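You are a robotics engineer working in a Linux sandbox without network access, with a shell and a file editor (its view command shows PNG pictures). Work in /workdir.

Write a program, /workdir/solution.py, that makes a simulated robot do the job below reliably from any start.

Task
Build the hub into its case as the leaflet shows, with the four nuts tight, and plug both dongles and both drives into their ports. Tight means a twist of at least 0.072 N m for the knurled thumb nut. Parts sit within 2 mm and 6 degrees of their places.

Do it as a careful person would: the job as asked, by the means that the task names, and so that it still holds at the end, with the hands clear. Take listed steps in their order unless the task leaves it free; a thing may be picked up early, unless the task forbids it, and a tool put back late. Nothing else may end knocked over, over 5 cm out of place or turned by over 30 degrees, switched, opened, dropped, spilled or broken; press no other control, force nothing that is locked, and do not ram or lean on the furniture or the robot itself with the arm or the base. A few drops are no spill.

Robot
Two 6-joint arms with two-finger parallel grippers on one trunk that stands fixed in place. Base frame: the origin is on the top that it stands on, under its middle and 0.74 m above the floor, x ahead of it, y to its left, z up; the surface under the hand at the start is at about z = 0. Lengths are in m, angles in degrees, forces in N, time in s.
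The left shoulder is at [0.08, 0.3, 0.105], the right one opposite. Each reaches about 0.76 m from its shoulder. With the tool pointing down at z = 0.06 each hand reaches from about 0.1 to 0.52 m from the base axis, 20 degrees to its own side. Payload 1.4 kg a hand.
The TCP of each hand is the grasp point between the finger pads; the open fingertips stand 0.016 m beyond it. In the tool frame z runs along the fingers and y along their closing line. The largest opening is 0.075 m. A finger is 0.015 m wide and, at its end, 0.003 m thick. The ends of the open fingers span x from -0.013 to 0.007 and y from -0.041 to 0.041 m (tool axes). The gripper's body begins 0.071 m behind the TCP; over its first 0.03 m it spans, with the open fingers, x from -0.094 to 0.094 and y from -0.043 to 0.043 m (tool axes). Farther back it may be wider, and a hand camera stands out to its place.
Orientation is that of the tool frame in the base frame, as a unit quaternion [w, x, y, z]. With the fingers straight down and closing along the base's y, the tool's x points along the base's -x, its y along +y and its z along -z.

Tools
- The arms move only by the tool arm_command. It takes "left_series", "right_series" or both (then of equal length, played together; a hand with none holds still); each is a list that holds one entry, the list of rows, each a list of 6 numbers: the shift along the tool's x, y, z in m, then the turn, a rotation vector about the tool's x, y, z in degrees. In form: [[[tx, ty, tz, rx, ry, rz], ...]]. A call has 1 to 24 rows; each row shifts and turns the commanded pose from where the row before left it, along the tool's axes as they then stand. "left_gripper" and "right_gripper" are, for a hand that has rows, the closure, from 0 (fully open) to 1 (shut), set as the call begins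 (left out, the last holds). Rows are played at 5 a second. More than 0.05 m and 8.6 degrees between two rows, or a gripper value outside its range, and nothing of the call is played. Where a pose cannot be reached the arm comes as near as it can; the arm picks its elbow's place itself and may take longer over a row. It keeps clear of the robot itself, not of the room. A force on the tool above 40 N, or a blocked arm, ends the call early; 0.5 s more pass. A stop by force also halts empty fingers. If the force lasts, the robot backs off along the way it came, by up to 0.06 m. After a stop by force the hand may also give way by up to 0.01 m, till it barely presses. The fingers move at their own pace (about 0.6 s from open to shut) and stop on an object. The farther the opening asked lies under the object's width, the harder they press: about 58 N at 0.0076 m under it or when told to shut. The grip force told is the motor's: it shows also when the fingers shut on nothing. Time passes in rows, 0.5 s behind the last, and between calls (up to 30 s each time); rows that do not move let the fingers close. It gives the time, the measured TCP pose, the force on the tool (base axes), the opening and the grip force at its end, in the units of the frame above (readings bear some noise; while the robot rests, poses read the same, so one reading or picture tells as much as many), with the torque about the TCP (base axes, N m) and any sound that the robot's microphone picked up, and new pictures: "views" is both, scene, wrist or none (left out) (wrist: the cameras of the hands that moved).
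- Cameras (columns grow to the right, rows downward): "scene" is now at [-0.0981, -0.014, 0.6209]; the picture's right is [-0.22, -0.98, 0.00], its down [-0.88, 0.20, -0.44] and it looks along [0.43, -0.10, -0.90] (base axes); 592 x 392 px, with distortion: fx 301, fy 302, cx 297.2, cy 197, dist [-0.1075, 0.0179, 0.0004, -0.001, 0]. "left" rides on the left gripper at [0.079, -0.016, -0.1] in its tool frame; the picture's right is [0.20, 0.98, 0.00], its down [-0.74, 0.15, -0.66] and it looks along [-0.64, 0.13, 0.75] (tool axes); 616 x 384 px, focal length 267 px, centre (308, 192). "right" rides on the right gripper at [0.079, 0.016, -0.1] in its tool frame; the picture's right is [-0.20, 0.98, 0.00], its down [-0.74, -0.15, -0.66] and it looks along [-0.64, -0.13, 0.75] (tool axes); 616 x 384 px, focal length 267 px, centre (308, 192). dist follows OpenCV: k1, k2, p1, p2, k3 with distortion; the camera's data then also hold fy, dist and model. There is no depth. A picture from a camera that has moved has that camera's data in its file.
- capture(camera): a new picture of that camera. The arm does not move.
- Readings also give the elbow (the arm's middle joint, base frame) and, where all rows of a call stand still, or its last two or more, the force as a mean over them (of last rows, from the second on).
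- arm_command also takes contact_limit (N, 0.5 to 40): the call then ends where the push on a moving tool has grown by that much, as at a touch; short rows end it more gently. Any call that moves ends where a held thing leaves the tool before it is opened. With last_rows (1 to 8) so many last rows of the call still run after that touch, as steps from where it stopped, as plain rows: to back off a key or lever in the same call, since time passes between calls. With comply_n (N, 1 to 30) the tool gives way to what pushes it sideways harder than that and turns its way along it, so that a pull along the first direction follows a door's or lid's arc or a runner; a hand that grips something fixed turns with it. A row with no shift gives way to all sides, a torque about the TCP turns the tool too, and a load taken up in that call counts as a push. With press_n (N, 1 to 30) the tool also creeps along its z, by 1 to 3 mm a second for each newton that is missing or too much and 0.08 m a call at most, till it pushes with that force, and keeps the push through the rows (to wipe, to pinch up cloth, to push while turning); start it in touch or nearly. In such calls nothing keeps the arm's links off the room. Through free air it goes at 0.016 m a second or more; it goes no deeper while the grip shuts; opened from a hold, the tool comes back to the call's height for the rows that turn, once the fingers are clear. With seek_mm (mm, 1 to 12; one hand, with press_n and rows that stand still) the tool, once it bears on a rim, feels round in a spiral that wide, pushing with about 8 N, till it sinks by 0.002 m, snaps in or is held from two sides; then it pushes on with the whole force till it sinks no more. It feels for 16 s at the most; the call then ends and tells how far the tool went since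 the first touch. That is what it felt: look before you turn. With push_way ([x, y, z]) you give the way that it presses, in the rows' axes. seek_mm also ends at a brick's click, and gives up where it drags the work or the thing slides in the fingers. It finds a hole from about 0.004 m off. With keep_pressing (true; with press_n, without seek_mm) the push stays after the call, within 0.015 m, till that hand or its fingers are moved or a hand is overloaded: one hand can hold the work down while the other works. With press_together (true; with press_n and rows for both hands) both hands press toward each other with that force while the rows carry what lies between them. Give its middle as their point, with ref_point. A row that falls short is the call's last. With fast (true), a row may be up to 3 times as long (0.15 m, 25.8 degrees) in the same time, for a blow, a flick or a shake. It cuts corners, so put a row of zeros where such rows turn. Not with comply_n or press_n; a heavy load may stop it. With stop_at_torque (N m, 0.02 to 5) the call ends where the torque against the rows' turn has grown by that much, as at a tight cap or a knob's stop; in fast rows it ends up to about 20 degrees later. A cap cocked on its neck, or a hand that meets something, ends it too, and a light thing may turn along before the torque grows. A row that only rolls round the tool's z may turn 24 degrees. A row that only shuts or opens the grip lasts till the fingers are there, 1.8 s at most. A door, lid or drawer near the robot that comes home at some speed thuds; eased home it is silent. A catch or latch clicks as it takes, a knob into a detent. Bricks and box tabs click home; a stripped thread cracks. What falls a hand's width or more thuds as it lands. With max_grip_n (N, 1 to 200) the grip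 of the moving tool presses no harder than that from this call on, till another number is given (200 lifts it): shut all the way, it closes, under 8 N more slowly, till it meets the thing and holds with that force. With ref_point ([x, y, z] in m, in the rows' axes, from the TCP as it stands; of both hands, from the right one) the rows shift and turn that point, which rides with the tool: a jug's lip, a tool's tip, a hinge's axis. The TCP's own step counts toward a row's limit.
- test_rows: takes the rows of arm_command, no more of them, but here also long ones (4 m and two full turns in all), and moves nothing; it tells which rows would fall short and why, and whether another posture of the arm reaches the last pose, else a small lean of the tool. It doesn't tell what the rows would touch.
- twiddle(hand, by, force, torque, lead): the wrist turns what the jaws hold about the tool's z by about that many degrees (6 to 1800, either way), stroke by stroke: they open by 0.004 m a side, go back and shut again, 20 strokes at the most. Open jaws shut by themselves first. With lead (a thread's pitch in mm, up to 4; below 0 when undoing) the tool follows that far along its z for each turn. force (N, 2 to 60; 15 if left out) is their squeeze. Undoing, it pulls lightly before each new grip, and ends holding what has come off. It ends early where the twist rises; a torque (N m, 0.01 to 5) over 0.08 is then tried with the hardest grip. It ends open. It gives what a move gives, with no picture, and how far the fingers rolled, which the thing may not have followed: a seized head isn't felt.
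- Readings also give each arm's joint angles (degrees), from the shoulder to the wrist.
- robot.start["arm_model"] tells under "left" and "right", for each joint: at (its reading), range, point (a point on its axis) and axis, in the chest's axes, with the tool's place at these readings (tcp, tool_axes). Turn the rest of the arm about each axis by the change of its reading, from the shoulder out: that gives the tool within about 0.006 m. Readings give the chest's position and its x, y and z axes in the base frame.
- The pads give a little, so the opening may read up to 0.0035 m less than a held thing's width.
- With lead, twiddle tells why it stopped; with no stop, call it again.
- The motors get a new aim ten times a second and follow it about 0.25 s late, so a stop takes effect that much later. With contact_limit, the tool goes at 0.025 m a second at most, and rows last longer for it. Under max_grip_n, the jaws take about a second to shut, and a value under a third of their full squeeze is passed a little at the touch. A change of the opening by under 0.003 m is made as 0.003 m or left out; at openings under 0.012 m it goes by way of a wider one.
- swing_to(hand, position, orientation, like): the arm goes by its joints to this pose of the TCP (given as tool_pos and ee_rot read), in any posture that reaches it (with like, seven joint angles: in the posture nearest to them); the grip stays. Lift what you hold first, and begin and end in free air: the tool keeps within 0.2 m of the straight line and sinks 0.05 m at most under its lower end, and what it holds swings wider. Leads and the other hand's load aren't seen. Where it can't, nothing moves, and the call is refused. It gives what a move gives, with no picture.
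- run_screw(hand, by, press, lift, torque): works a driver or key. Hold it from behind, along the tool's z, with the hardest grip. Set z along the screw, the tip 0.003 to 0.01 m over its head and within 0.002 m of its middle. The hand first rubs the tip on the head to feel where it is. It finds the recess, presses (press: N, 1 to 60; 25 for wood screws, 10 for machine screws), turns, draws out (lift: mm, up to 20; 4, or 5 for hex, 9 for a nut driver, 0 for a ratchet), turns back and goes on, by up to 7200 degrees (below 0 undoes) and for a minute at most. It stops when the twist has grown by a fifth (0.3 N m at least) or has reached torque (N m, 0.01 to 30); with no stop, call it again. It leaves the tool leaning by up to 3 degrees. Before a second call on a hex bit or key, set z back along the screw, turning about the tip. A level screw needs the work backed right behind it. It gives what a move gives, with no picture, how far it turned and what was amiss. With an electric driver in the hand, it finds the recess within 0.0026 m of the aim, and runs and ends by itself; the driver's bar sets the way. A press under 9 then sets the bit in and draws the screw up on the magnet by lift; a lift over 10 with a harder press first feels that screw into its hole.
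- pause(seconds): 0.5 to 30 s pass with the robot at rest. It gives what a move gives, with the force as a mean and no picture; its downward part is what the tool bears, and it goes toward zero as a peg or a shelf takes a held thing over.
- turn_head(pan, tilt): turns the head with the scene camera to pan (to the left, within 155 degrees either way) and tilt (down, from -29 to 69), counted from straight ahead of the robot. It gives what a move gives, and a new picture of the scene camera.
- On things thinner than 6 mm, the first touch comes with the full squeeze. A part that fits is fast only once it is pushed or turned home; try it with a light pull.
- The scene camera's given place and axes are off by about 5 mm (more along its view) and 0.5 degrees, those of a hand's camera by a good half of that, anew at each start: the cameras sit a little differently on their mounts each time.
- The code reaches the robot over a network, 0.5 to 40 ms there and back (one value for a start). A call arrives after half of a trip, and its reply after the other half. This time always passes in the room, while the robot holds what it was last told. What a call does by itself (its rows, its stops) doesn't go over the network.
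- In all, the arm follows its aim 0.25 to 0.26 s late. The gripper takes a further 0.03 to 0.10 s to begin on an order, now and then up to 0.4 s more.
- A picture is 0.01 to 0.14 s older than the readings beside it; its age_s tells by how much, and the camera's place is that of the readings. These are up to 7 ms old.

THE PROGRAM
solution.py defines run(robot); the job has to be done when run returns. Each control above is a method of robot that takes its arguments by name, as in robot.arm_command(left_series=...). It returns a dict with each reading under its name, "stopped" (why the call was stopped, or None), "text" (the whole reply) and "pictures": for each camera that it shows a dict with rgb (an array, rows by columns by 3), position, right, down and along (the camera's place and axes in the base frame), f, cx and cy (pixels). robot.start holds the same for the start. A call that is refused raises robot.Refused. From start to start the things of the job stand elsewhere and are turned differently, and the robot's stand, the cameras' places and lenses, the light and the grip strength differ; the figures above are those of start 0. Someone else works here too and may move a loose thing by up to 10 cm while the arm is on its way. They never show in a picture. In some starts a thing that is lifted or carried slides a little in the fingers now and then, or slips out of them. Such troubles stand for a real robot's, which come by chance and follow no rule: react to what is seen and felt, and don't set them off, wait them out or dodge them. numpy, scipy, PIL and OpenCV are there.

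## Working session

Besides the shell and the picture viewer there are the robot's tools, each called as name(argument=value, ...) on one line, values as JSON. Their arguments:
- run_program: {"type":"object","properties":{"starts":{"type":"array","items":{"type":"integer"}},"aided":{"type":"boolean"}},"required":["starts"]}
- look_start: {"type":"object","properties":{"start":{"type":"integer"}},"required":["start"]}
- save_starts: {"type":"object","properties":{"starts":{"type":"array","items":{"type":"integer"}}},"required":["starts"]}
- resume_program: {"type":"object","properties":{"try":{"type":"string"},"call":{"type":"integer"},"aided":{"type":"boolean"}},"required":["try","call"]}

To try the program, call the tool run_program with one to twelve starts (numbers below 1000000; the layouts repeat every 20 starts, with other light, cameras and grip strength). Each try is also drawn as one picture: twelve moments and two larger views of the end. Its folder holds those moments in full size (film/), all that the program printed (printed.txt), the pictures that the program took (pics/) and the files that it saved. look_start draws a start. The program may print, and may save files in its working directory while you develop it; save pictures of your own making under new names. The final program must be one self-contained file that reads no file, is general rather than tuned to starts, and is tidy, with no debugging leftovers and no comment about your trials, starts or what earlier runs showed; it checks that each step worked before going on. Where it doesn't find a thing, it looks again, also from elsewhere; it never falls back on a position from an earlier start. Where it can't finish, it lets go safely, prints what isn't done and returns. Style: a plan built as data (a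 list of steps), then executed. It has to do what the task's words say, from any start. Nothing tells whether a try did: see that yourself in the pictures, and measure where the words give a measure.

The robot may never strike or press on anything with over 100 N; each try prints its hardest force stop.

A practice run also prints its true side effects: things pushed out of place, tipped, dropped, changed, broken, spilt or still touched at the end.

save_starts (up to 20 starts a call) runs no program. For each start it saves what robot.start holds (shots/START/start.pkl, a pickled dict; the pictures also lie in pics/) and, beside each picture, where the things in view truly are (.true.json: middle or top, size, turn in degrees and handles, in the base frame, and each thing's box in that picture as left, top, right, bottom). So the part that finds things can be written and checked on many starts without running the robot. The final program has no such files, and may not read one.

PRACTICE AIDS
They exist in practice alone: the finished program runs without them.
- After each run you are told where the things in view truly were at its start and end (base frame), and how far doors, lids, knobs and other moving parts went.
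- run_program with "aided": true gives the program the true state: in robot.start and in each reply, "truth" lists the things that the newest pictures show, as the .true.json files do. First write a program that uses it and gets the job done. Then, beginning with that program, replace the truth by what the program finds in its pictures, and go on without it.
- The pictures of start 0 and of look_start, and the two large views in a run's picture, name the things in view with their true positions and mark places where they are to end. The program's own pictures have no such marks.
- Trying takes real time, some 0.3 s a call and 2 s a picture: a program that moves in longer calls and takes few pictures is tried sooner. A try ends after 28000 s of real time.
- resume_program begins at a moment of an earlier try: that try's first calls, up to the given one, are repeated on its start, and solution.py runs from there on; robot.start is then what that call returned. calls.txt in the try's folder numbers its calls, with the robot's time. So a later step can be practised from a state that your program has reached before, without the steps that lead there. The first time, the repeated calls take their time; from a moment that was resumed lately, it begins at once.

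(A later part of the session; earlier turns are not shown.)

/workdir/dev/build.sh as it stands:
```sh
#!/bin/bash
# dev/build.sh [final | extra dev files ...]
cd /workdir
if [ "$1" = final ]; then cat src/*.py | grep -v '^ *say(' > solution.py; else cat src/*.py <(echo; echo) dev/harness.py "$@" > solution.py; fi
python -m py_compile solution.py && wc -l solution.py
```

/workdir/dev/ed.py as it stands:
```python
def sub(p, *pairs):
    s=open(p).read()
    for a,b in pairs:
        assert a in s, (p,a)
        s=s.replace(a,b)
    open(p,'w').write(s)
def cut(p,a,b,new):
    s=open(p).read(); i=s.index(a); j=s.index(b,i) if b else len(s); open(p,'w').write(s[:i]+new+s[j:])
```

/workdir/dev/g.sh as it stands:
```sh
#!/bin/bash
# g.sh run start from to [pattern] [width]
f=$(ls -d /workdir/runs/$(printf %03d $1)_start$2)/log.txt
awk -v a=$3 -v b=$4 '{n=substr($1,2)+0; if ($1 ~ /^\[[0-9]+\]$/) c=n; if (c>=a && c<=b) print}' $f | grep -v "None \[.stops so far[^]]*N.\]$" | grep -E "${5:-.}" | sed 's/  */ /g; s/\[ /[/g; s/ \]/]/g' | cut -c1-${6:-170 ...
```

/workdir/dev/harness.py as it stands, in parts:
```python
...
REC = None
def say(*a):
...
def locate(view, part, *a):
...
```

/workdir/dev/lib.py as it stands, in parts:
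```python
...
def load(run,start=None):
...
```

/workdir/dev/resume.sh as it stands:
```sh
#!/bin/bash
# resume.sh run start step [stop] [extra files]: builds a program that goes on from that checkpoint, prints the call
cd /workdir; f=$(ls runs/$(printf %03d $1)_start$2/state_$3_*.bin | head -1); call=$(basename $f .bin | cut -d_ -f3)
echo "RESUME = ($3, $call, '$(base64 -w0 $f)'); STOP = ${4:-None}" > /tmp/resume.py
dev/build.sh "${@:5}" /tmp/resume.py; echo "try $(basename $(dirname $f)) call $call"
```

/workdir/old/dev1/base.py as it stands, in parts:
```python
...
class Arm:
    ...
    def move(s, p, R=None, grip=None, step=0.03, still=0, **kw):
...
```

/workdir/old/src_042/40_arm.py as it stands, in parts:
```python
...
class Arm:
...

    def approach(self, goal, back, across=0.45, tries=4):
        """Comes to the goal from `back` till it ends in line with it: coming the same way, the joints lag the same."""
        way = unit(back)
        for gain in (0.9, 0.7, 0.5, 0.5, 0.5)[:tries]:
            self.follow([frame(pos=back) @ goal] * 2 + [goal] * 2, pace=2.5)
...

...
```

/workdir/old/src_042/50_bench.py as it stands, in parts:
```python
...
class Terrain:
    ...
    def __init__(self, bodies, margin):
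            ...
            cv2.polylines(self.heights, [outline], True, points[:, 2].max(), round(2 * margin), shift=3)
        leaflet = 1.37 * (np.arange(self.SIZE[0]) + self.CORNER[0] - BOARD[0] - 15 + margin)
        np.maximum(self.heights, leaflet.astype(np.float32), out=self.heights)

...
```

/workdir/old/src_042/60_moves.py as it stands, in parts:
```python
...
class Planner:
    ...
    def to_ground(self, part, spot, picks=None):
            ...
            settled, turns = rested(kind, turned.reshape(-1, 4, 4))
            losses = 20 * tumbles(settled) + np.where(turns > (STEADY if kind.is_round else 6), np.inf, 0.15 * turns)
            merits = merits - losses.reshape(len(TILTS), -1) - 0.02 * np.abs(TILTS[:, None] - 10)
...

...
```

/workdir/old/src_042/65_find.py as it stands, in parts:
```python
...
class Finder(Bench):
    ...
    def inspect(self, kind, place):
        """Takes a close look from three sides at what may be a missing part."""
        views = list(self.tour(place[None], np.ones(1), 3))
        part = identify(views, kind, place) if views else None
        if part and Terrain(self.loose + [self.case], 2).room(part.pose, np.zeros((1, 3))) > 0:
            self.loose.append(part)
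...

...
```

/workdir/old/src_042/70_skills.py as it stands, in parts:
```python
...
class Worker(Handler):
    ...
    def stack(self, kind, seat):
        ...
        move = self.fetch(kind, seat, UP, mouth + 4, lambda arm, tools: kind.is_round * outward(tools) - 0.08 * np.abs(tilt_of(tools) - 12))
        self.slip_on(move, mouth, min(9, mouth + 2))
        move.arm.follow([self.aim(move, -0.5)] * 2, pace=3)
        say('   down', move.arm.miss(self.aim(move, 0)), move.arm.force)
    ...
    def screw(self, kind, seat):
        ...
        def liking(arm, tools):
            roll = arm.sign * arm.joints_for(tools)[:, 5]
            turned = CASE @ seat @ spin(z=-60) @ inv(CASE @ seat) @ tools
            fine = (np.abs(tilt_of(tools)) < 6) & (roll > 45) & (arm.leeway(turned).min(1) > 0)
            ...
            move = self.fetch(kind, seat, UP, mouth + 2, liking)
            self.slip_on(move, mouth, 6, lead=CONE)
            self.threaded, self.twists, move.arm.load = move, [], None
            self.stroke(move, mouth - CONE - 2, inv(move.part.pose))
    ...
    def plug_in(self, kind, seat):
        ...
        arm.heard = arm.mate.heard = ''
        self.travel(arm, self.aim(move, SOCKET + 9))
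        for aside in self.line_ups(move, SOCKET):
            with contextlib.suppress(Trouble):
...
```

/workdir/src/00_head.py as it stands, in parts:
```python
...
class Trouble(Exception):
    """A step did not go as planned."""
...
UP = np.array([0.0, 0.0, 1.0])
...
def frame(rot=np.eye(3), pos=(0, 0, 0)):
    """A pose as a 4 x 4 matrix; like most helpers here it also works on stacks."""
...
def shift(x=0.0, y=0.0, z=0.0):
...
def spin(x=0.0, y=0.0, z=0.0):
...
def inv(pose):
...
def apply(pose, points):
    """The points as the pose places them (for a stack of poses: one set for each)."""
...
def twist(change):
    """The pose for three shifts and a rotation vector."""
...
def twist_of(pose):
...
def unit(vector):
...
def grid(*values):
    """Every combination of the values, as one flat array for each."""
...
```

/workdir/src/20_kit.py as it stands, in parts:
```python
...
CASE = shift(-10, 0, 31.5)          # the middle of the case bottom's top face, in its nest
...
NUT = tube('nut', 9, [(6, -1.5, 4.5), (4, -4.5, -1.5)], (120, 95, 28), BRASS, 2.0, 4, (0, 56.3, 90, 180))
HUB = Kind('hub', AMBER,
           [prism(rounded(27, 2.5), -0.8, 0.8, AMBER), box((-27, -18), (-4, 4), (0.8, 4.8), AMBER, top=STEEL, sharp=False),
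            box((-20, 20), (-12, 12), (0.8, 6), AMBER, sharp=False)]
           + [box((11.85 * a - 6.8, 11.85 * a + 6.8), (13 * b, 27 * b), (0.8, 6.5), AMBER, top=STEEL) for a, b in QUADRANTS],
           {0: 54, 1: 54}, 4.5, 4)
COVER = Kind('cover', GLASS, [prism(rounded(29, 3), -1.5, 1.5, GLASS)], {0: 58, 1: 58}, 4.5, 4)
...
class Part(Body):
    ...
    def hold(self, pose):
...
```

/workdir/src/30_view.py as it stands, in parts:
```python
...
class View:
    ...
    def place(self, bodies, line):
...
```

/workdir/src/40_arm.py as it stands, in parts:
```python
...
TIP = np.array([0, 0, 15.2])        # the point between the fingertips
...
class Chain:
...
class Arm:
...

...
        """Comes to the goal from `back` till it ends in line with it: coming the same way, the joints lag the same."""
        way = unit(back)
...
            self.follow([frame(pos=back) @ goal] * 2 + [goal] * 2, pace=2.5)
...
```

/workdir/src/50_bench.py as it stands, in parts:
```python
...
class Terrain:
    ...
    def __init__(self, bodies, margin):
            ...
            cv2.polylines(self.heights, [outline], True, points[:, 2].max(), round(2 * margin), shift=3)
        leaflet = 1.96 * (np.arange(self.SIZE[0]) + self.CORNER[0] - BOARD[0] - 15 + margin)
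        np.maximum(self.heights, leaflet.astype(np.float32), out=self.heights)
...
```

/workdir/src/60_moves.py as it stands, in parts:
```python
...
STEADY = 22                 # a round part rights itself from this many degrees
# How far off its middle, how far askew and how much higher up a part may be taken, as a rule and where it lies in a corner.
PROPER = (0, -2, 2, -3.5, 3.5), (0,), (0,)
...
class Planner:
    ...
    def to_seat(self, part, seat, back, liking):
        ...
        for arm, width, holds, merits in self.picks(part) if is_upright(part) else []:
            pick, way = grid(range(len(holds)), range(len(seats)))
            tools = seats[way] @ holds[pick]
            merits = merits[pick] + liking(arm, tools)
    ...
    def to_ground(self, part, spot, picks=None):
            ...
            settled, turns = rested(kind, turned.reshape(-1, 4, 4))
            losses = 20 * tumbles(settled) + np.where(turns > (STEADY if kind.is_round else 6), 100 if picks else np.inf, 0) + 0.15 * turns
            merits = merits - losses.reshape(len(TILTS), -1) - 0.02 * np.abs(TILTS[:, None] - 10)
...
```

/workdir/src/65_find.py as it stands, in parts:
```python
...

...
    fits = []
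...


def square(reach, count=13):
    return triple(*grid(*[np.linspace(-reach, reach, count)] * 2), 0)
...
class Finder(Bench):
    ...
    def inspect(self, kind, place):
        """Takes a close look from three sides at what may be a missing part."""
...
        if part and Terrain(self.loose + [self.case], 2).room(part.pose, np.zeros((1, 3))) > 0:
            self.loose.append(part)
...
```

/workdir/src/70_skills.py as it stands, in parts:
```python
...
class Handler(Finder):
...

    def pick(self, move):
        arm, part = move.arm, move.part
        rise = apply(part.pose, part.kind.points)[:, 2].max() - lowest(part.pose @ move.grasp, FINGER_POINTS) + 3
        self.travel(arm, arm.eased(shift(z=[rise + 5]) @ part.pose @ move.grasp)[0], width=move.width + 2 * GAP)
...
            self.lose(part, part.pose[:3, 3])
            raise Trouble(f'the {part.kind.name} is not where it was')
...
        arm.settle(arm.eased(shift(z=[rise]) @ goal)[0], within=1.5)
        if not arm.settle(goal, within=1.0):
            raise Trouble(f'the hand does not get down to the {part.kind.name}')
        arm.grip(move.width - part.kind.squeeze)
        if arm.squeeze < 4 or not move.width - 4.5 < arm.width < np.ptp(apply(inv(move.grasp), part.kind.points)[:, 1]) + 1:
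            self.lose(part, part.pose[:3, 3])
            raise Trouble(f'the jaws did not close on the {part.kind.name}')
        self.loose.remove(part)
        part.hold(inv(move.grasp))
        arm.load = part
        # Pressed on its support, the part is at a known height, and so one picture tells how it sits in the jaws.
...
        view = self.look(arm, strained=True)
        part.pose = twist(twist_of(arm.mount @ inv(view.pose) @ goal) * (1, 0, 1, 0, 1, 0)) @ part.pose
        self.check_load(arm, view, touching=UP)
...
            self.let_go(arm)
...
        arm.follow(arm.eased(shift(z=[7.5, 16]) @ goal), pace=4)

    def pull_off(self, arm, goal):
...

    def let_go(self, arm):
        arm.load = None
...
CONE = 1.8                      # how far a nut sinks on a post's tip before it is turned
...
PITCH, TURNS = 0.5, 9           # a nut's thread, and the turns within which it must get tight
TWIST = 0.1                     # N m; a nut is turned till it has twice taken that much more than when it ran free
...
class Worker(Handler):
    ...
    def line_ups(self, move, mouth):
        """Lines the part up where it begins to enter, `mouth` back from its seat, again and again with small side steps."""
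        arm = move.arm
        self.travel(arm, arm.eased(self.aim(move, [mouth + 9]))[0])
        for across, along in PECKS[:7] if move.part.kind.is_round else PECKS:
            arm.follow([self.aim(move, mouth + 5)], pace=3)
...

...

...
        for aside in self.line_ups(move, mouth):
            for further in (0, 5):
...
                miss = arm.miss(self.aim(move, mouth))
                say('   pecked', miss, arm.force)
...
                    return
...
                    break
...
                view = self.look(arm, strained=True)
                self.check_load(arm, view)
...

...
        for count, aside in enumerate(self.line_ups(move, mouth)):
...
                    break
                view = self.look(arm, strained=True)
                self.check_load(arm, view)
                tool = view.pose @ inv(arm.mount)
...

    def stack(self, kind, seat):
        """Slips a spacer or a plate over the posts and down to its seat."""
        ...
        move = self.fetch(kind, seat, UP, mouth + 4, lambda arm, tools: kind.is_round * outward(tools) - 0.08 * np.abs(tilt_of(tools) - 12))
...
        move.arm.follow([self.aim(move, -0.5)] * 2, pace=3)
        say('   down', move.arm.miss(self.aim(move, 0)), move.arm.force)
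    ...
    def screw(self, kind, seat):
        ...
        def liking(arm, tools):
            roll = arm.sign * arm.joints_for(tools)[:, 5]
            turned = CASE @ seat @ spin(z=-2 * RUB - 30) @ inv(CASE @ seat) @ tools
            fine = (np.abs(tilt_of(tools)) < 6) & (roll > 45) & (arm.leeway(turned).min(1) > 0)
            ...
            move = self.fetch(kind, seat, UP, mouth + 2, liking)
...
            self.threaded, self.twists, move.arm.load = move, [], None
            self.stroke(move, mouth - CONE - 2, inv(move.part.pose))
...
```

```bash
cd /workdir; cat > /tmp/e.py <<'E'
exec(open('/workdir/dev/ed.py').read())
sub('src/50_bench.py',("leaflet = 1.37 * (","leaflet = 1.96 * ("))
sub('src/65_find.py',
 ("""        views = list(self.tour(place[None], np.ones(1), 3))
        part = identify(views, kind, place) if views else None
""","""        views = list(itertools.islice((view for view in self.tour(place[None], np.ones(1), 6) if view.placed), 3))
        part = identify(views, kind, place) if len(views) > 1 else None
"""),
 ("def square(reach, count=13):",'''def lies_as_known(view, part):
    """Corrects where a part lies, and tells whether the picture bears that out. A nut might also lie the other way round."""
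    fits = []
    for part.pose in part.pose @ spin(x=[180, 0] if part.kind is NUT else [0]):
        fits.append(locate(view, part, (3, 3, 0, 0, 0, 9), [part.kind.dim]))
    return len(fits[-1].good) <= 15 or fits[-1].holds and fits[-1].share > fits[0].share - 0.1


def square(reach, count=13):'''))
sub('src/60_moves.py',
 ("np.where(turns > (STEADY if kind.is_round else 6), np.inf, 0.15 * turns)","np.where(turns > (STEADY if kind.is_round else 6), 100 if picks else np.inf, 0) + 0.15 * turns"))
sub('src/40_arm.py',
 ("def approach(self, goal, back, across=0.45, tries=4):","def approach(self, goal, back):"),
 ("for gain in (0.9, 0.7, 0.5, 0.5, 0.5)[:tries]:","for gain, across in zip((0.9, 0.7, 0.5, 0.4, 0.3, 0.3, 0.3), (0.45, 0.45, 0.45, 0.7, 0.8, 0.9, 1)):"))
cut('src/70_skills.py','    def pick(self, move):','    def let_go(self, arm):','''    def pick(self, move):
        arm, part = move.arm, move.part
        rise = apply(part.pose, part.kind.points)[:, 2].max() - lowest(part.pose @ move.grasp, FINGER_POINTS) + 3
        self.travel(arm, arm.eased(shift(z=[rise + 5]) @ part.pose @ move.grasp)[0], width=move.width + 2 * GAP)
        if not lies_as_known(self.look(arm), part):
            self.lose(part, part.pose[:3, 3])
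            raise Trouble(f'the {part.kind.name} is not where it was')
        goal, as_it_lay = part.pose @ move.grasp, Part(part.kind, part.pose)
        arm.settle(arm.eased(shift(z=[rise]) @ goal)[0], within=1.5)
        if not arm.settle(goal, within=1.0):
            raise Trouble(f'the hand does not get down to the {part.kind.name}')
        arm.grip(move.width - part.kind.squeeze)
        if arm.squeeze < 4 or not move.width - 4.5 < arm.width < np.ptp(apply(inv(move.grasp), part.kind.points)[:, 1]) + 1:
            self.lose(part, part.pose[:3, 3])
            raise Trouble(f'the jaws did not close on the {part.kind.name}')
        self.loose.remove(part)
        part.hold(inv(move.grasp))
        arm.load = part
        # Pressed on its support, the part is at a known height, and so one picture tells how it sits in the jaws.
        arm.press(shift(z=-1) @ goal, -2.5 * UP)
        view = self.look(arm, strained=True)
        part.pose = twist(twist_of(arm.mount @ inv(view.pose) @ goal) * (1, 0, 1, 0, 1, 0)) @ part.pose
        self.check_load(arm, view, touching=UP)
        say('   sits', (part.pose - inv(move.grasp))[:3, 3], 'miss', arm.miss(goal), 'reach', np.linalg.norm((goal[:3, 3] - arm.foot)[:2]))
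        if np.linalg.norm((part.pose - inv(move.grasp))[:3, 3]) > 4 or is_pegged(as_it_lay) and not self.pull_off(arm, goal):
            arm.press(shift(z=-1) @ goal, 0 * UP)
            self.loose.append(as_it_lay)
            self.let_go(arm)
            raise Trouble(f'the {part.kind.name} is not well taken')
        arm.push = 0 * UP
        arm.follow(arm.eased(shift(z=[7.5, 16]) @ goal), pace=4)

    def pull_off(self, arm, goal):
        """Pulls at a spacer on its peg, too lightly to lift the board, and twists one that binds. Tells whether it came off."""
        low, miss, arm.push = arm.pose, np.zeros(3), 3 * UP
        for angle in (0, 0, 0, 20, -25, 30, -20, 25, -30):
            further = frame(pos=miss * (1, 1, -1) + 2 * UP) @ goal
            arm.follow(arm.eased(further @ spin(z=[angle, -angle, 0] if angle else [0, 0])), pace=2.5)
            miss = np.r_[arm.miss(goal)[:2], arm.miss(low)[2]]
            say('   pulled', angle, miss, arm.force)
            if miss[2] < -4.5:
                return True
        return False

''')
cut('src/70_skills.py','    def slip_on(self, move','    def stack(self','''    def off_post(self, move, mouth, view):
        """How far a round part that bears on a post's tip is off that post. The touch also tells how it sits in the jaws."""
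        part, tool = move.part, view.pose @ inv(move.arm.mount)
        part.pose = inv(tool) @ shift(z=(self.seat_of(move, mouth - 0.3) - tool @ part.pose)[2, 3]) @ tool @ part.pose
        self.check_load(move.arm, view, touching=UP)
        return (self.seat_of(move) - tool @ part.pose)[:3, 3] * (1, 1, 0)

    def slip_on(self, move, mouth):
        """Pecks at the posts with a spacer or a plate till it goes on."""
        arm, is_round = move.arm, move.part.kind.is_round
        for aside in self.line_ups(move, mouth):
            for further in (0, 5):
                arm.follow([aside @ self.aim(move, max(mouth - 9, -2) - further)] * 2, pace=1.5)
                miss = arm.miss(self.aim(move, mouth))
                say('   pecked', miss, arm.force)
                if miss[2] > min(5.5, mouth - 2) and np.linalg.norm(miss[:2]) < 2.5:
                    return
                if not is_round or not 2.5 < miss[2] < 5.5:
                    break
            if miss[2] < 5 and is_round:
                view = self.look(arm, strained=True)
                self.check_load(arm, view)
                self.off_post(move, mouth, view)

    def set_on(self, move, mouth):
        """Sets a nut on its post till a picture shows it there. Its thread may catch at any time and would then lift
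        the case, so a nut that is a little off is rubbed toward the post, and is turned back as it is lifted."""
        arm, nut = move.arm, move.part
        for count, aside in enumerate(self.line_ups(move, mouth)):
            for rubs in range(3):
                nut.pose = nut.pose @ spin(z=RUB * (rubs > 0))
                arm.follow([aside @ self.aim(move, mouth - (4 if rubs else 6))] * 2, pace=1.5)
                say('   pecked', rubs, arm.miss(self.aim(move, mouth)), arm.force)
                if arm.miss(self.aim(move, mouth))[2] > 5:
                    break
                view = self.look(arm, strained=True)
                self.check_load(arm, view)
                tool = view.pose @ inv(arm.mount)
                placed = tool @ nut.pose
                off = (self.seat_of(move, mouth - CONE) - placed)[:3, 3]
                say('   blocked', off, np.linalg.norm(np.cross(unit((placed - view.pose)[:3, 3]), off)))
                if np.linalg.norm(np.cross(unit((placed - view.pose)[:3, 3]), off)) < min(1 + 0.2 * (count + rubs), 1.4):
                    nut.pose = inv(tool) @ frame(pos=off) @ placed
                    return
                off = self.off_post(move, mouth, view)
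                say('   off post', off)
                if np.linalg.norm(off) > 3.8:
                    break
                aside = frame(pos=(1.5 + rubs) * unit(off))
            nut.pose = nut.pose @ spin(z=-RUB * rubs)

''')
sub('src/70_skills.py',
 ("        self.slip_on(move, mouth, min(9, mouth + 2))\n","        self.slip_on(move, mouth)\n"),
 ("            self.slip_on(move, mouth, 6, lead=CONE)\n","            self.set_on(move, mouth)\n"),
 ("turned = CASE @ seat @ spin(z=-60) @","turned = CASE @ seat @ spin(z=-2 * RUB - 30) @"),
 ("PITCH, TURNS = 0.5, 9 ","RUB = 20                        # how far a nut is turned while it is rubbed toward its post\nPITCH, TURNS = 0.5, 9 "),
 ("""        arm = move.arm
        for across, along in""","""        arm = move.arm
        self.travel(arm, arm.eased(self.aim(move, [mouth + 9]))[0])
        for across, along in"""),
 ("        self.travel(arm, self.aim(move, SOCKET + 9))\n",""))
E
python /tmp/e.py; sed -i "s/in ('pick', 'confirm', 'screw'):/in ('lies_as_known', 'confirm'):/; s/self = sys._getframe(1).f_locals\['self'\]; arm/self = sys._getframe(1 + (sys._getframe(1).f_code.co_name == 'lies_as_known')).f_locals['self']; arm/" dev/harness.py; dev/build.sh; grep -n "approach(" src/*.py
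```

```text
1934 solution.py
src/40_arm.py:274:    def approach(self, goal, back):
src/70_skills.py:212:            arm.approach(aside @ self.aim(move, mouth + 3), 5 * move.way)
```

```bash
cd /workdir; sed -i 's/further = frame(pos=miss \* (1, 1, -1) + 2 \* UP) @ goal/further = frame(pos=miss * (2, 2, -1) + 2 * UP) @ goal/' src/70_skills.py; cat > dev/x_settle.py <<'E'
def settle(self, goal, within, scale, gain, slow):
    n = 0
    for _ in range(3):
        self.follow([goal, *shift(z=scale * np.array([2.6, -2.2, 1.8, -1.4, 1, -0.6, 0.3, 0])) @ goal], pace=5 * (1 if slow else scale)); n += 1
        miss = self.miss(goal)
        self.trim = self.trim + gain * miss
        if np.linalg.norm(miss) < within: break
    return n
def dev_run(robot):
    w = Worker(robot); dice = np.random.default_rng(0)
    arm = w.arms[0]; w.get_bearings(arm)
    for place, tilt in (((46, -155, 50), 30), ((46, -60, 60), 20)):
        base = shift(*place) @ attitude(0, tilt) @ frame(pos=-TIP)
        w.travel(arm, base, width=24); w.look(arm)
        reach = np.linalg.norm((base[:3, 3] - arm.foot)[:2]); say('REACH', reach)
        for scale, gain, slow in ((1, 0.8, 0), (1, 0.5, 0), (1.8, 0.8, 0), (1.8, 0.8, 1), (2.6, 0.8, 0), (2.6, 0.8, 1), (2.6, 0.5, 1)):
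            out = []
            for k in range(5):
                goal = shift(*dice.uniform(-5, 5, 3)) @ base
                arm.follow([shift(*dice.uniform(-30, 30, 2), 25) @ goal, shift(z=15) @ goal]); arm.restart()
                settle(arm, shift(z=10) @ goal, 1.5, scale, gain, slow); n = settle(arm, goal, 1.0, scale, gain, slow)
                a = arm.miss(goal); arm.grip(10); b = arm.miss(goal); arm.follow([goal] * 2); arm.grip(24); c = arm.miss(goal)
                out.append(f'{n}:{np.linalg.norm(a[:2]):.1f},{a[2]:.1f},{b[2]:.1f},{c[2]:.1f}')
            say('RES', scale, gain, slow, ' '.join(out))
E
dev/build.sh dev/x_settle.py
```

```text
1958 solution.py
```

run_program(starts=[204,210])

```text
start 204: the program ran to its end; ended at 309 s after 150 calls; force stops 0; side effects: none; picture: runs/043_start204/film.png
truly, at the start (base frame, m): soldered hub middle [0.371, 0.18, 0.028], turned -90.0 degrees; case cover middle [0.371, -0.09, 0.026], turned -90.0 degrees; knurled thumb nut middle [0.49, 0.249, 0.015], turned -107.0 degrees; knurled thumb nut middle [0.34, 0.253, 0.015], turned -151.0 degrees; knurled thumb nut middle [0.416, 0.037, 0.015], turned 146.0 degrees; knurled thumb nut middle [0.384, -0.039, 0.015], turned -89.0 degrees; short dongle middle [0.449, 0.155, 0.023], turned -90.0 degrees; long drive middle [0.437, -0.11, 0.023], turned -90.0 degrees; short dongle middle [0.449, -0.065, 0.023], turned -90.0 degrees; long drive middle [0.437, 0.2, 0.023], turned -90.0 degrees; yellow towel middle [0.361, 0.431, 0.022], its own corners [[0.413, 0.542, 0.007], [0.317, 0.53, 0.001], [0.3, 0.473, 0.009], [0.439, 0.339, 0.001]], 20% lying open; teal t-shirt middle [0.318, -0.529, 0.046], its own corners (two of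 the hem, then the upper outer ends) [[0.219, -0.486, 0.002], [0.251, -0.505, 0.001], [0.221, -0.569, 0.03], [0.221, -0.554, 0.004]], the middle of its top edge [0.376, -0.55, 0.078], 12% lying open; case bottom middle [0.361, 0.045, 0.043], turned -90.0 degrees; case kit board middle [0.371, 0.045, 0.015], turned -90.0 degrees; hub case leaflet middle [0.635, 0.068, 0.133], turned -89.0 degrees
truly, at the end (base frame, m): case cover middle [0.371, -0.09, 0.026], turned -90.0 degrees; knurled thumb nut middle [0.416, 0.037, 0.015], turned 146.0 degrees; knurled thumb nut middle [0.384, -0.039, 0.015], turned -89.0 degrees; short dongle middle [0.449, 0.155, 0.023], turned -90.0 degrees; long drive middle [0.437, -0.11, 0.023], turned -90.0 degrees; short dongle middle [0.449, -0.065, 0.023], turned -90.0 degrees; case bottom middle [0.361, 0.045, 0.043], turned -90.0 degrees; teal t-shirt middle [0.318, -0.529, 0.046], its own corners (two of the hem, then the upper outer ends) [[0.219, -0.486, 0.002], [0.251, -0.505, 0.001], [0.221, -0.569, 0.03], [0.221, -0.554, 0.004]], the middle of its top edge [0.376, -0.55, 0.078], 12% lying open; case kit board middle [0.371, 0.045, 0.015], turned -90.0 degrees; hub case leaflet middle [0.635, 0.068, 0.133], turned -89.0 degrees
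[150] ENDED the left arm did not get through

start 210: the program ran to its end; ended at 506 s after 164 calls; force stops 0; side effects: hc kit is still touched; picture: runs/043_start210/film.png
truly, at the start (base frame, m): soldered hub middle [0.371, 0.13, 0.028], turned -90.0 degrees; case cover middle [0.371, -0.14, 0.026], turned -90.0 degrees; knurled thumb nut middle [0.396, -0.19, 0.015], turned -60.0 degrees; knurled thumb nut middle [0.391, -0.094, 0.015], turned 94.0 degrees; short dongle middle [0.449, 0.105, 0.023], turned -90.0 degrees; long drive middle [0.437, -0.16, 0.023], turned -90.0 degrees; short dongle middle [0.449, -0.115, 0.023], turned -90.0 degrees; long drive middle [0.437, 0.15, 0.023], turned -90.0 degrees; yellow towel middle [0.361, 0.381, 0.022], its own corners [[0.413, 0.492, 0.007], [0.317, 0.48, 0.001], [0.3, 0.423, 0.009], [0.439, 0.289, 0.001]], 20% lying open; teal t-shirt middle [0.318, -0.579, 0.046], its own corners (two of the hem, then the upper outer ends) [[0.219, -0.536, 0.002], [0.251, -0.555, 0.001], [0.221, -0.619, 0.03], [0.221, -0.604, 0.004]], the middle of its top edge [0.376, -0.6, 0.078], 12% lying open; case bottom middle [0.361, -0.005, 0.043], turned -90.0 degrees; case kit board middle [0.371, -0.005, 0.015], turned -90.0 degrees; hub case leaflet middle [0.642, -0.009, 0.133], turned -89.0 degrees
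truly, at the end (base frame, m): case cover middle [0.362, -0.137, 0.026], turned -87.0 degrees; knurled thumb nut middle [0.463, 0.008, 0.015], turned 102.0 degrees; long drive middle [0.423, -0.193, 0.014], turned 53.0 degrees; short dongle middle [0.449, -0.115, 0.023], turned -90.0 degrees; case kit board middle [0.371, -0.005, 0.015], turned -90.0 degrees; case bottom middle [0.361, -0.005, 0.043], turned -90.0 degrees; teal t-shirt middle [0.318, -0.579, 0.046], its own corners (two of the hem, then the upper outer ends) [[0.219, -0.536, 0.002], [0.251, -0.555, 0.001], [0.221, -0.619, 0.03], [0.221, -0.604, 0.004]], the middle of its top edge [0.376, -0.6, 0.078], 12% lying open; hub case leaflet middle [0.642, -0.009, 0.133], turned -89.0 degrees
[164] ENDED the left arm did not get through
```

```bash
cd /workdir; for s in 204 210; do dev/g.sh 43 $s 0 200 'RES|REACH|!' 230; done
```

```text
[21] REACH 537.94
[70] RES 1 0.8 0 3:2.1,-3.7,-1.2,5.5 3:1.4,1.9,-0.2,-0.1 3:2.8,-7.5,-9.2,9.0 2:0.4,0.3,1.4,2.0 3:0.7,0.3,-0.4,3.1
[118] RES 1 0.5 0 3:0.9,2.5,0.8,-3.1 3:1.4,-3.8,0.3,-0.0 3:0.7,0.4,-0.2,-0.2 3:1.3,-0.6,-1.7,1.8 3:3.8,14.4,15.4,-5.9
[150] ! arm_command None ["left hand out of reach, approached as far as the arm can: row 1 (row 1: the arm can't take that pose from this posture; short by 0.011 m and 1.0 degrees)"]
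[21] REACH 568.92
[93] RES 1 0.8 0 3:5.9,-30.7,-29.0,20.5 3:6.3,-27.0,-28.3,26.3 3:20.6,7.5,-1.4,-75.5 3:11.2,25.6,25.5,-24.6 3:6.4,-46.8,-43.9,32.5
[154] RES 1 0.5 0 3:2.5,11.9,9.8,-4.9 3:2.4,-4.7,-4.7,3.4 3:1.1,9.0,6.3,-5.2 3:1.2,-0.2,-0.3,0.2 3:1.1,11.9,14.2,-4.6
[164] ! arm_command stopped in row 1 (left hand): the held thing left the tool; the commanded pose is now the measured one ['stopped in row 1 (left hand): the held thing left the tool; the commanded pose is now the measured one']
```

```bash
cd /workdir; python dev/cmds.py 43 210 left 20 52 | cut -c1-150; python - <<'E'
import pickle
log,notes=pickle.load(open('/workdir/runs/043_start210/rec.pkl','rb'))
for i in (22,23,24,25,26,27,28,29,30): print(i,log[i][2].get('clock'),log[i][2].get('left_joint angles'))
E
```

```text
20 rows 10 cmd [0. 0. 0.] pos [0. 0. 0.] F [  5.8 -11.1   4.4] w 24.0 0.0 
21 capture
22 rows 7 cmd [-8.2 15.3 37.8] pos [-4.4  6.9 43.2] F [-6.5  9.7 -7.1] w 24.0 0.1 
23 rows 18 cmd [-4.7 13.  22.9] pos [ 0.5  4.6 29.6] F [-3.7  6.2 -4.3] w 24.0 0.1 
24 rows 24 cmd [-12.9  25.3 -94.6] pos [ -0.1   4.9 -86.6] F [-1.3  1.4 -0.6] w 24.0 0.2 
25 rows 24 cmd [ -16.3   35.3 -212.6] pos [  -0.1    5.2 -160.1] F [-7.   9.1  9.6] w 24.3 1.5 
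26 rows 16 cmd [ -15.    35.4 -237.4] pos [  -1.7    5.6 -161.7] F [-5.5  3.1 16.1] w 24.3 1.6 
27 rows 24 cmd [ -16.9   27.4 -175.4] pos [  -1.2    3.5 -159. ] F [-1.7  1.6  3.8] w 24.0 0.5 
28 rows 20 cmd [ -15.8   29.8 -137.6] pos [   1.4   -2.2 -134.8] F [ 2.7 -3.4  0.7] w 24.0 0.0 
29 rows 17 cmd [ -22.3   41.6 -153.5] pos [  -5.     9.5 -149. ] F [ 1.  -0.9  0.1] w 24.0 0.1 
30 rows 24 cmd [ -19.2   37.1 -101.2] pos [  -0.1    2.1 -100.7] F [ 1.8 -2.8  0.2] w 24.0 0.1 
31 rows 1 cmd [ -19.2   37.1 -101.9] pos [  0.7   1.9 -97.7] F [-0.9  0.2  0.6] w 24.0 0.1 
32 rows 1 cmd [ -19.2   37.1 -101.9] pos [  0.6   1.9 -99.4] F [ 1.7 -1.4  0.8] w 10.0 0.0 
33 rows 4 cmd [ -28.5   50.7 -169.2] pos [  -5.3    9.7 -144.2] F [-0.7  0.1  4. ] w 10.0 0.0 
34 rows 1 cmd [ -28.5   50.7 -169.2] pos [  -4.8    8.6 -147.7] F [-2.   2.9  2.6] w 24.0 0.7 
35 rows 4 cmd [ -26.2   53.3 -129.7] pos [  -1.5   13.  -124.8] F [ 5.9 -6.6  1. ] w 24.0 0.1 
36 rows 24 cmd [-34.3  64.  -12.1] pos [ -0.9   8.5 -14.1] F [-5.6 10.9 -6.5] w 24.0 0.2 
37 rows 23 cmd [-35.5  65.3  32.4] pos [ 0.2  8.2 39.2] F [-1.4  3.9 -1.2] w 24.0 0.1 
38 rows 24 cmd [-44.   76.7 -86.3] pos [  0.3   9.5 -82. ] F [-8.6 12.7 -4.2] w 24.0 0.2 
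39 rows 24 cmd [ -48.7   85.2 -205.5] pos [  -0.6    6.5 -159.8] F [-7.9  8.8  9.2] w 24.3 1.1 
40 rows 16 cmd [ -47.6   84.9 -230.4] pos [  -1.8    6.7 -161.2] F [-4.5  2.3 15.6] w 24.3 1.9 
41 rows 24 cmd [ -44.5   79.8 -157.3] pos [   0.3    3.7 -155.4] F [-1.2  0.3  1.1] w 24.0 0.3 
42 rows 3 cmd [ -44.7   80.  -159.2] pos [   0.2    3.6 -156.1] F [-1.8  1.3  1.2] w 24.0 0.3 
43 rows 21 cmd [ -42.9   85.4 -119.8] pos [   5.     2.7 -121. ] F [-0.9 -0.2  0.5] w 24.0 0.0 
44 rows 18 cmd [ -50.6   96.6 -144.9] pos [  -2.1   13.7 -141.9] F [ 0.8 -0.4  1. ] w 24.0 0.1 
45 rows 24 cmd [-47.2  90.8 -90.5] pos [  3.7   5.9 -97.9] F [ 1.6 -2.3 -0.7] w 24.0 0.0 
46 rows 1 cmd [-47.2  90.8 -91.2] pos [  3.6   4.8 -94.6] F [ 4.9 -8.1  0. ] w 24.0 0.1 
47 rows 1 cmd [-47.2  90.8 -91.2] pos [  3.9   5.  -93.2] F [ 0.9 -1.2  0. ] w 10.0 0.0 
48 rows 4 cmd [ -57.5  104.6 -154.1] pos [  -2.2   14.8 -144.1] F [-3.7  3.9  1.1] w 10.0 0.1 
49 rows 1 cmd [ -57.5  104.6 -154.1] pos [  -3.    10.8 -146.5] F [-2.1  3.4  0.5] w 24.0 0.2 
50 rows 5 cmd [ -60.    97.3 -102.1] pos [  -4.7    2.2 -105.7] F [ 5.5 -8.5  0.3] w 24.0 0.1 
51 rows 24 cmd [-69.9 115.4  12.7] pos [-3.8  5.4  8.3] F [-7.2 10.7 -7.9] w 24.0 0.0 
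52 rows 24 cmd [-72.5 120.4  61. ] pos [-4.1  7.4 62.9] F [-1.4  2.9 -2. ] w 24.0 0.1 
22 35.5 [56.4, 36.9, 0.0, 45.4, 48.9, 115.3, 50.8]
23 39.6 [56.2, 39.3, 0.0, 43.5, 49.9, 115.5, 50.5]
24 45.0 [56.3, 48.2, 0.0, 48.3, 49.2, 116.0, 51.0]
25 50.3 [56.7, 66.0, 0.0, 27.8, 62.8, 117.3, 50.2]
26 54.0 [57.1, 72.8, 0.0, 14.3, 70.7, 118.3, 49.3]
27 59.4 [56.6, 72.2, 0.0, 14.7, 70.3, 116.1, 50.2]
28 63.9 [56.5, 66.0, 0.0, 22.5, 65.2, 115.6, 50.9]
29 67.8 [56.3, 70.3, 0.0, 15.8, 72.0, 115.4, 50.9]
30 73.2 [56.3, 59.7, 0.0, 27.8, 63.6, 115.4, 50.6]
```

```bash
cd /workdir; python dev/cmds.py 43 204 left 20 46 | cut -c1-150; python - <<'E'
import pickle
log,notes=pickle.load(open('/workdir/runs/043_start204/rec.pkl','rb'))
print([log[i][2].get('left_joint angles',[0]*4)[3] for i in range(22,47)])
log,notes=pickle.load(open('/workdir/runs/042_start204/rec.pkl','rb'))
print([log[i][2].get('left_joint angles',[0]*4)[3] for i in range(1088,1101)])
log,notes=pickle.load(open('/workdir/runs/042_start210/rec.pkl','rb'))
print([log[i][2].get('right_joint angles',[0]*4)[3] for i in range(1250,1263)])
E
```

```text
20 rows 19 cmd [0. 0. 0.] pos [0. 0. 0.] F [0.5 0.7 1.3] w 24.1 0.1 
21 capture
22 rows 4 cmd [ 0.9 -3.9 12. ] pos [-4.  -2.8 11.5] F [-4.4  4.1 -0.5] w 24.1 0.0 
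23 rows 10 cmd [ 5.  -4.6  6. ] pos [ 4.5 -5.1  6.3] F [0.6 0.1 0.3] w 24.1 0.0 
24 rows 9 cmd [ 4.3 -0.4  5.1] pos [ 3.7 -0.4  4.6] F [-1.4  2.9 -0.3] w 24.1 0.0 
25 rows 9 cmd [ 2.4 -1.8  5.6] pos [ 2.5 -1.1  4.6] F [-0.1 -1.1  0.2] w 24.1 0.1 
26 rows 11 cmd [-0.4 -4.3 -3.8] pos [ 0.  -3.1 -5.5] F [0.2 1.5 0.2] w 24.1 0.1 
27 rows 9 cmd [-1.2 -5.3 -3.2] pos [-1.5 -4.4 -5.8] F [ 0.3 -0.5 -0.1] w 24.1 0.2 
28 rows 9 cmd [ 0.  -4.4 -2.2] pos [-0.3 -4.9 -1. ] F [-1.3  1.7  0.2] w 24.1 0.1 
29 rows 1 cmd [ 0.  -4.4 -2.2] pos [-0.1 -4.9 -3.5] F [-0.5 -1.   0.3] w 9.9 0.0 
30 rows 2 cmd [ 1.2 -2.4 -5.2] pos [ -0.5  -2.6 -10.2] F [ 0.3 -0.2  1. ] w 9.9 0.1 
31 rows 1 cmd [ 1.2 -2.4 -5.2] pos [ -0.3  -2.5 -10.2] F [-0.6  0.3 -1.1] w 24.1 0.2 
32 rows 4 cmd [ 4.9  2.1 16.5] pos [ 4.2  4.9 16.6] F [-4.2  5.9 -1.5] w 24.1 0.1 
33 rows 14 cmd [ 5.  -1.4 12.7] pos [4.1 0.3 7.6] F [ 5.1 -6.9  0.4] w 24.1 0.1 
34 rows 16 cmd [ 2.9 -3.5 20.4] pos [ 2.8 -3.4 23.3] F [-2.9  3.6  1. ] w 24.1 0.0 
35 rows 11 cmd [1.9 0.6 6.7] pos [1.2 1.5 4. ] F [ 2.1 -3.5  1.2] w 24.1 0.0 
36 rows 10 cmd [5.5 1.4 3.3] pos [4.9 0.  3.1] F [ 0.6 -2.3  0.6] w 24.1 0.1 
37 rows 9 cmd [5.4 2.8 2.5] pos [5.3 1.7 1.3] F [-0.7 -0.2 -0.2] w 24.1 0.0 
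38 rows 9 cmd [4.4 2.4 3.2] pos [4.1 2.  0.3] F [ 1.3 -2.1  0.3] w 24.1 0.0 
39 rows 1 cmd [4.4 2.4 3.2] pos [3.9 2.1 2.4] F [-1.2  0.8  0.1] w 9.9 0.0 
40 rows 2 cmd [3.4 0.7 4.8] pos [3.8 0.5 5.5] F [-0.5  1.5 -0.3] w 9.9 0.1 
41 rows 1 cmd [3.4 0.7 4.8] pos [3.9 0.9 2.3] F [1.  0.  0.6] w 24.1 0.1 
42 rows 4 cmd [ 2.9 -7.  42.1] pos [ 4.8 -8.  43.4] F [-2.   1.3  1.2] w 24.1 0.1 
43 rows 17 cmd [ 2.1 -8.  29.2] pos [  3.5 -10.1  26. ] F [-0.2  1.6 -1.2] w 24.1 0.0 
44 rows 14 cmd [-3.2 -0.3  2.1] pos [-0.6 -4.6 -2. ] F [ 0.5  0.6 -1.1] w 24.1 0.0 
45 rows 20 cmd [ 0.5 -3.7 28.8] pos [ 1.2 -6.8 23.2] F [ 3.3 -4.6 -1.1] w 24.1 0.1 
46 rows 15 cmd [-1.9  0.9 -3.1] pos [ 1.7 -4.7 -4.8] F [ 0.2 -1.2  1.2] w 24.1 0.1 
[18.3, 14.1, 28.0, 27.7, 32.4, 32.4, 30.5, 31.6, 34.5, 34.5, 23.2, 22.5, 15.9, 28.6, 26.7, 29.5, 29.4, 28.2, 24.7, 26.4, 17.9, 17.6, 22.2, 18.7, 25.6]
[109.8, 107.9, 33.8, 0, 36.8, 35.4, 37.6, 41.6, 38.8, 42.3, 42.2, 40.4, 0]
[110.7, 110.7, 20.9, 0, 30.4, 25.1, 28.1, 35.4, 30.0, 36.2, 35.6, 33.4, 0]
```

```bash
cd /workdir; cat > /tmp/a.py <<'E'
import re,glob,pickle,numpy as np
rows=[]
for d in sorted(glob.glob('/workdir/runs/04[012]_start*')):
    try: log,notes=pickle.load(open(d+'/rec.pkl','rb'))
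    except Exception: continue
    L=open(d+'/log.txt').read().split('\n'); cur=None
    for l in L:
        m=re.match(r'\[(\d+)\]\s+pick (.*?) (left|right) (\[.*?\]).*-> (\[.*?\])',l)
        if m: cur=[d[-8:],m.group(2),m.group(3),m.group(4),m.group(5),None,'']; rows.append(cur); continue
        if cur:
            m=re.match(r'\[(\d+)\]\s+grip',l)
            if m and cur[5] is None: cur[5]=log[int(m.group(1))][2][cur[2]+'_joint angles'][3]
            if 'TROUBLE in pick' in l: cur[6]=l.split(':')[-1]
            if 'approached' in l or 'STEP' in l: cur=None
e=np.array([r[5] for r in rows if r[5]])
print(len(e),np.histogram(e,[0,30,40,45,50,55,60,70,80,200])[0])
for r in sorted((r for r in rows if r[5] and r[5]<56),key=lambda r:r[5]): print(r[5],r[0],r[1],r[2],re.sub(' +',' ',r[3]),'seat' if float(r[4].strip('[]').split()[2])>30 else 'mat',r[6])
E
python /tmp/a.py
```

```text
526 [  1  10   8   9  11  15  30  26 416]
26.1 start206 red drive left [ 46. -155. 22.5] seat 
31.5 start207 blue drive right [ 46. 155. 22.5] seat 
33.0 _start66 red drive left [ 46. -155. 22.5] seat  the red drive sits badly in the jaws
33.2 start209 blue drive right [ 46. 155. 22.5] seat 
35.6 start210 blue drive right [ 46. 155. 22.5] seat  the blue drive sits badly in the jaws
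36.6 _start61 nut left [127. -77.64 14.75] seat 
37.4 _start71 dongle left [ 70. -110. 22.5] seat 
37.7 start207 nut right [35.15 8.3 14.75] seat 
37.8 start203 blue drive right [ 46. 155. 22.5] seat 
39.6 _start66 nut left [128.46 -28.78 14.75] seat 
39.9 _start66 nut left [102.06 -23.54 16.2 ] mat  the nut sits badly in the jaws
41.0 start206 nut left [128.63 -29.39 14.75] seat 
41.8 _start67 nut right [64.94 46.48 14.75] seat 
42.2 _start64 red drive left [ 46. -155. 22.5] seat 
42.2 start204 red drive left [ 46. -155. 22.5] seat  the red drive sits badly in the jaws
42.5 start204 cover left [ 0. -135. 25.5] seat 
44.7 _start66 cover left [ 0. -135. 25.5] seat 
44.7 start210 nut left [91.91 13.25 14.75] seat 
44.8 start206 cover left [ 0. -135. 25.5] seat 
46.0 _start69 hub right [ 0. 135. 24.8] seat 
46.9 _start69 nut right [133.07 -25.57 14.75] seat 
47.0 start209 hub right [ 0. 135. 24.8] seat 
47.2 start202 nut right [117.02 86.55 14.75] seat 
48.5 start205 red drive left [ 46. -155. 22.5] seat 
48.9 start209 nut right [132.83 -26.45 14.75] seat 
49.4 _start61 nut left [ 34.23 -225.37 6. ] mat  the nut sits badly in the jaws
49.4 _start65 red drive left [ 46. -155. 22.5] seat 
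49.7 start203 hub right [ 0. 135. 24.8] seat 
50.0 _start63 hub right [ 0. 135. 24.8] seat 
50.6 _start63 nut left [93.19 25.2 16.2 ] mat 
50.9 _start61 red drive left [ 43.15 -118.19 13.7 ] seat 
51.4 _start65 cover left [ 0. -135. 25.5] seat 
52.6 _start66 nut left [118.01 19.51 14.75] seat 
52.8 _start63 nut right [43.91 27.78 14.75] seat 
53.4 _start63 nut right [53.09 23.07 16.2 ] mat 
53.7 start200 red drive left [ 46. -155. 22.5] seat 
53.9 start206 nut left [118.02 19.86 14.75] seat 
54.2 _start66 nut left [131.94 65.29 14.75] seat 
54.7 start207 nut left [65.34 46.57 14.75] seat 
55.4 start206 nut left [131.64 65.12 14.75] seat 
```

```bash
cd /workdir; cat > /tmp/e.py <<'E'
exec(open('/workdir/dev/ed.py').read())
sub('src/60_moves.py',
 ("""            pick, way = grid(range(len(holds)), range(len(seats)))
""","""            merits = np.where((arm.joints_for(part.pose @ holds)[:, 2] > BENT) | (part.kind in (HUB, COVER)), merits, -np.inf)
            pick, way = grid(range(len(holds)), range(len(seats)))
"""),
 ("# How far off its middle, how far askew","BENT = 48                   # with its elbow straighter than this an arm sways, and takes a small part too roughly for fitting it\n# How far off its middle, how far askew"))
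E
python /tmp/e.py; cat > dev/x_rub.py <<'E'
_set_on = Worker.set_on
def _truth(self, move):
    B = np.array([-self.arms[0].base[0, 3], 0, 0]); T = next(e[2]['truth'] for e in REC.log[::-1] if e[2].get('truth'))
    c = [t for t in T if 'case bottom' in t['name']][0]; C = 1000 * np.array(c['centre'])
    seat = (inv(CASE) @ move.goal)[:3, 3]
    n = min((t for t in T if 'nut' in t['name']), key=lambda t: np.linalg.norm((1000 * np.array(t['centre']) - C - seat)[:2]))
    return (1000 * np.array(n['centre']) - C * (1, 1, 0) - seat * (1, 1, 0)), n['tilt'], 'case', C, c['tilt']
def set_on(self, move, mouth):
    dice = np.random.default_rng(1); nut = move.part
    nut.pose = nut.pose @ spin(z=30)
    for trial in range(10):
        a = np.radians(137.5 * trial); PECKS[0] = (2.3, 2.8)[trial % 2] * np.array([np.cos(a), np.sin(a)])
        start = nut.pose[:3, 0].copy(); say('RES trial', trial, PECKS[0])
        _set_on(self, move, mouth)
        turned = np.degrees(np.arccos(np.clip(start @ nut.pose[:3, 0], -1, 1)))
        say('RES on', turned, *_truth(self, move))
        nut.pose = nut.pose @ spin(z=-turned - 25)
        move.arm.follow([self.aim(move, mouth + 5)] * 2, pace=3); self.look(move.arm); say('RES off', *_truth(self, move))
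        nut.pose = nut.pose @ spin(z=25)
    raise SystemError('done')
Worker.set_on = set_on
Worker.finish = lambda self: None
E
dev/resume.sh 42 200 10 11 dev/x_rub.py
```

```text
1959 solution.py
try 042_start200 call 382
```

resume_program(try="042_start200", call=382, aided=true)

```text
start 200: the program ran to its end; ended at 867 s after 44 calls; force stops 0; side effects: hc nut1 is still touched; picture: runs/044_start200/film.png
truly, at the start (base frame, m): soldered hub middle [0.321, 0.18, 0.028], turned -90.0 degrees; case cover middle [0.321, -0.09, 0.026], turned -90.0 degrees; long spacer middle [0.165, 0.123, 0.003], turned 178.0 degrees; knurled thumb nut middle [0.37, 0.03, 0.015], turned 173.0 degrees; knurled thumb nut middle [0.428, 0.233, 0.015], turned 5.0 degrees; knurled thumb nut middle [0.335, 0.091, 0.015], turned 38.0 degrees; knurled thumb nut middle [0.441, 0.162, 0.015], turned -59.0 degrees; short dongle middle [0.399, 0.155, 0.023], turned -90.0 degrees; long drive middle [0.387, -0.11, 0.023], turned -90.0 degrees; short dongle middle [0.399, -0.065, 0.023], turned -90.0 degrees; long drive middle [0.387, 0.2, 0.023], turned -90.0 degrees; yellow towel middle [0.311, 0.431, 0.022], its own corners [[0.363, 0.542, 0.007], [0.267, 0.53, 0.001], [0.25, 0.473, 0.009], [0.389, 0.339, 0.001]], 20% lying open; teal t-shirt middle [0.268, -0.529, 0.046], its own corners (two of the hem, then the upper outer ends) [[0.169, -0.486, 0.002], [0.201, -0.505, 0.001], [0.171, -0.569, 0.03], [0.171, -0.554, 0.004]], the middle of its top edge [0.326, -0.55, 0.078], 12% lying open; case bottom middle [0.311, 0.045, 0.043], turned -90.0 degrees; case kit board middle [0.321, 0.045, 0.015], turned -90.0 degrees; hub case leaflet middle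 [0.593, 0.047, 0.133], turned -91.0 degrees
truly, at the end (base frame, m): soldered hub middle [0.309, 0.042, 0.046], turned -96.0 degrees; case cover middle [0.309, 0.043, 0.058], turned -95.0 degrees; short spacer middle [0.288, 0.067, 0.038], turned 41.0 degrees; long spacer middle [0.335, 0.063, 0.049], turned 5.0 degrees; short spacer middle [0.283, 0.021, 0.04], turned 161.0 degrees; long spacer middle [0.33, 0.017, 0.051], turned 9.0 degrees; long spacer middle [0.284, 0.022, 0.052], turned 150.0 degrees; long spacer middle [0.288, 0.068, 0.049], turned 156.0 degrees; knurled thumb nut middle [0.284, 0.022, 0.068], turned -35.0 degrees; knurled thumb nut middle [0.335, 0.091, 0.015], turned 38.0 degrees; knurled thumb nut middle [0.441, 0.162, 0.015], turned -59.0 degrees; short dongle middle [0.399, 0.155, 0.023], turned -90.0 degrees; long drive middle [0.387, -0.11, 0.023], turned -90.0 degrees; short dongle middle [0.399, -0.065, 0.023], turned -90.0 degrees; long drive middle [0.387, 0.2, 0.023], turned -90.0 degrees; case bottom middle [0.309, 0.042, 0.046], turned -96.0 degrees
ile "solution.py", line 1875, in g
    try: r = f(self, *a, **k)
             ~^^^^^^^^^^^^^^^
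  File "solution.py", line 1663, in screw
    self.set_on(move, mouth)
    ~~~~~~~~~~~^^^^^^^^^^^^^
  File "solution.py", line 1952, in set_on
    say('RES on', turned, *_truth(self, move))
                           ~~~~~~^^^^^^^^^^^^
  File "solution.py", line 1940, in _truth
    c = [t for t in T if 'case bottom' in t['name']][0]; C = 1000 * np.array(c['centre'])
        ~~~~~~~~~~~~~~~~~~~~~~~~~~~~~~~~~~~~~~~~~~~~^^^
IndexError: list index out of range

[382] STEP 10 screw nut [-23.4 -23.4  29.1]
```

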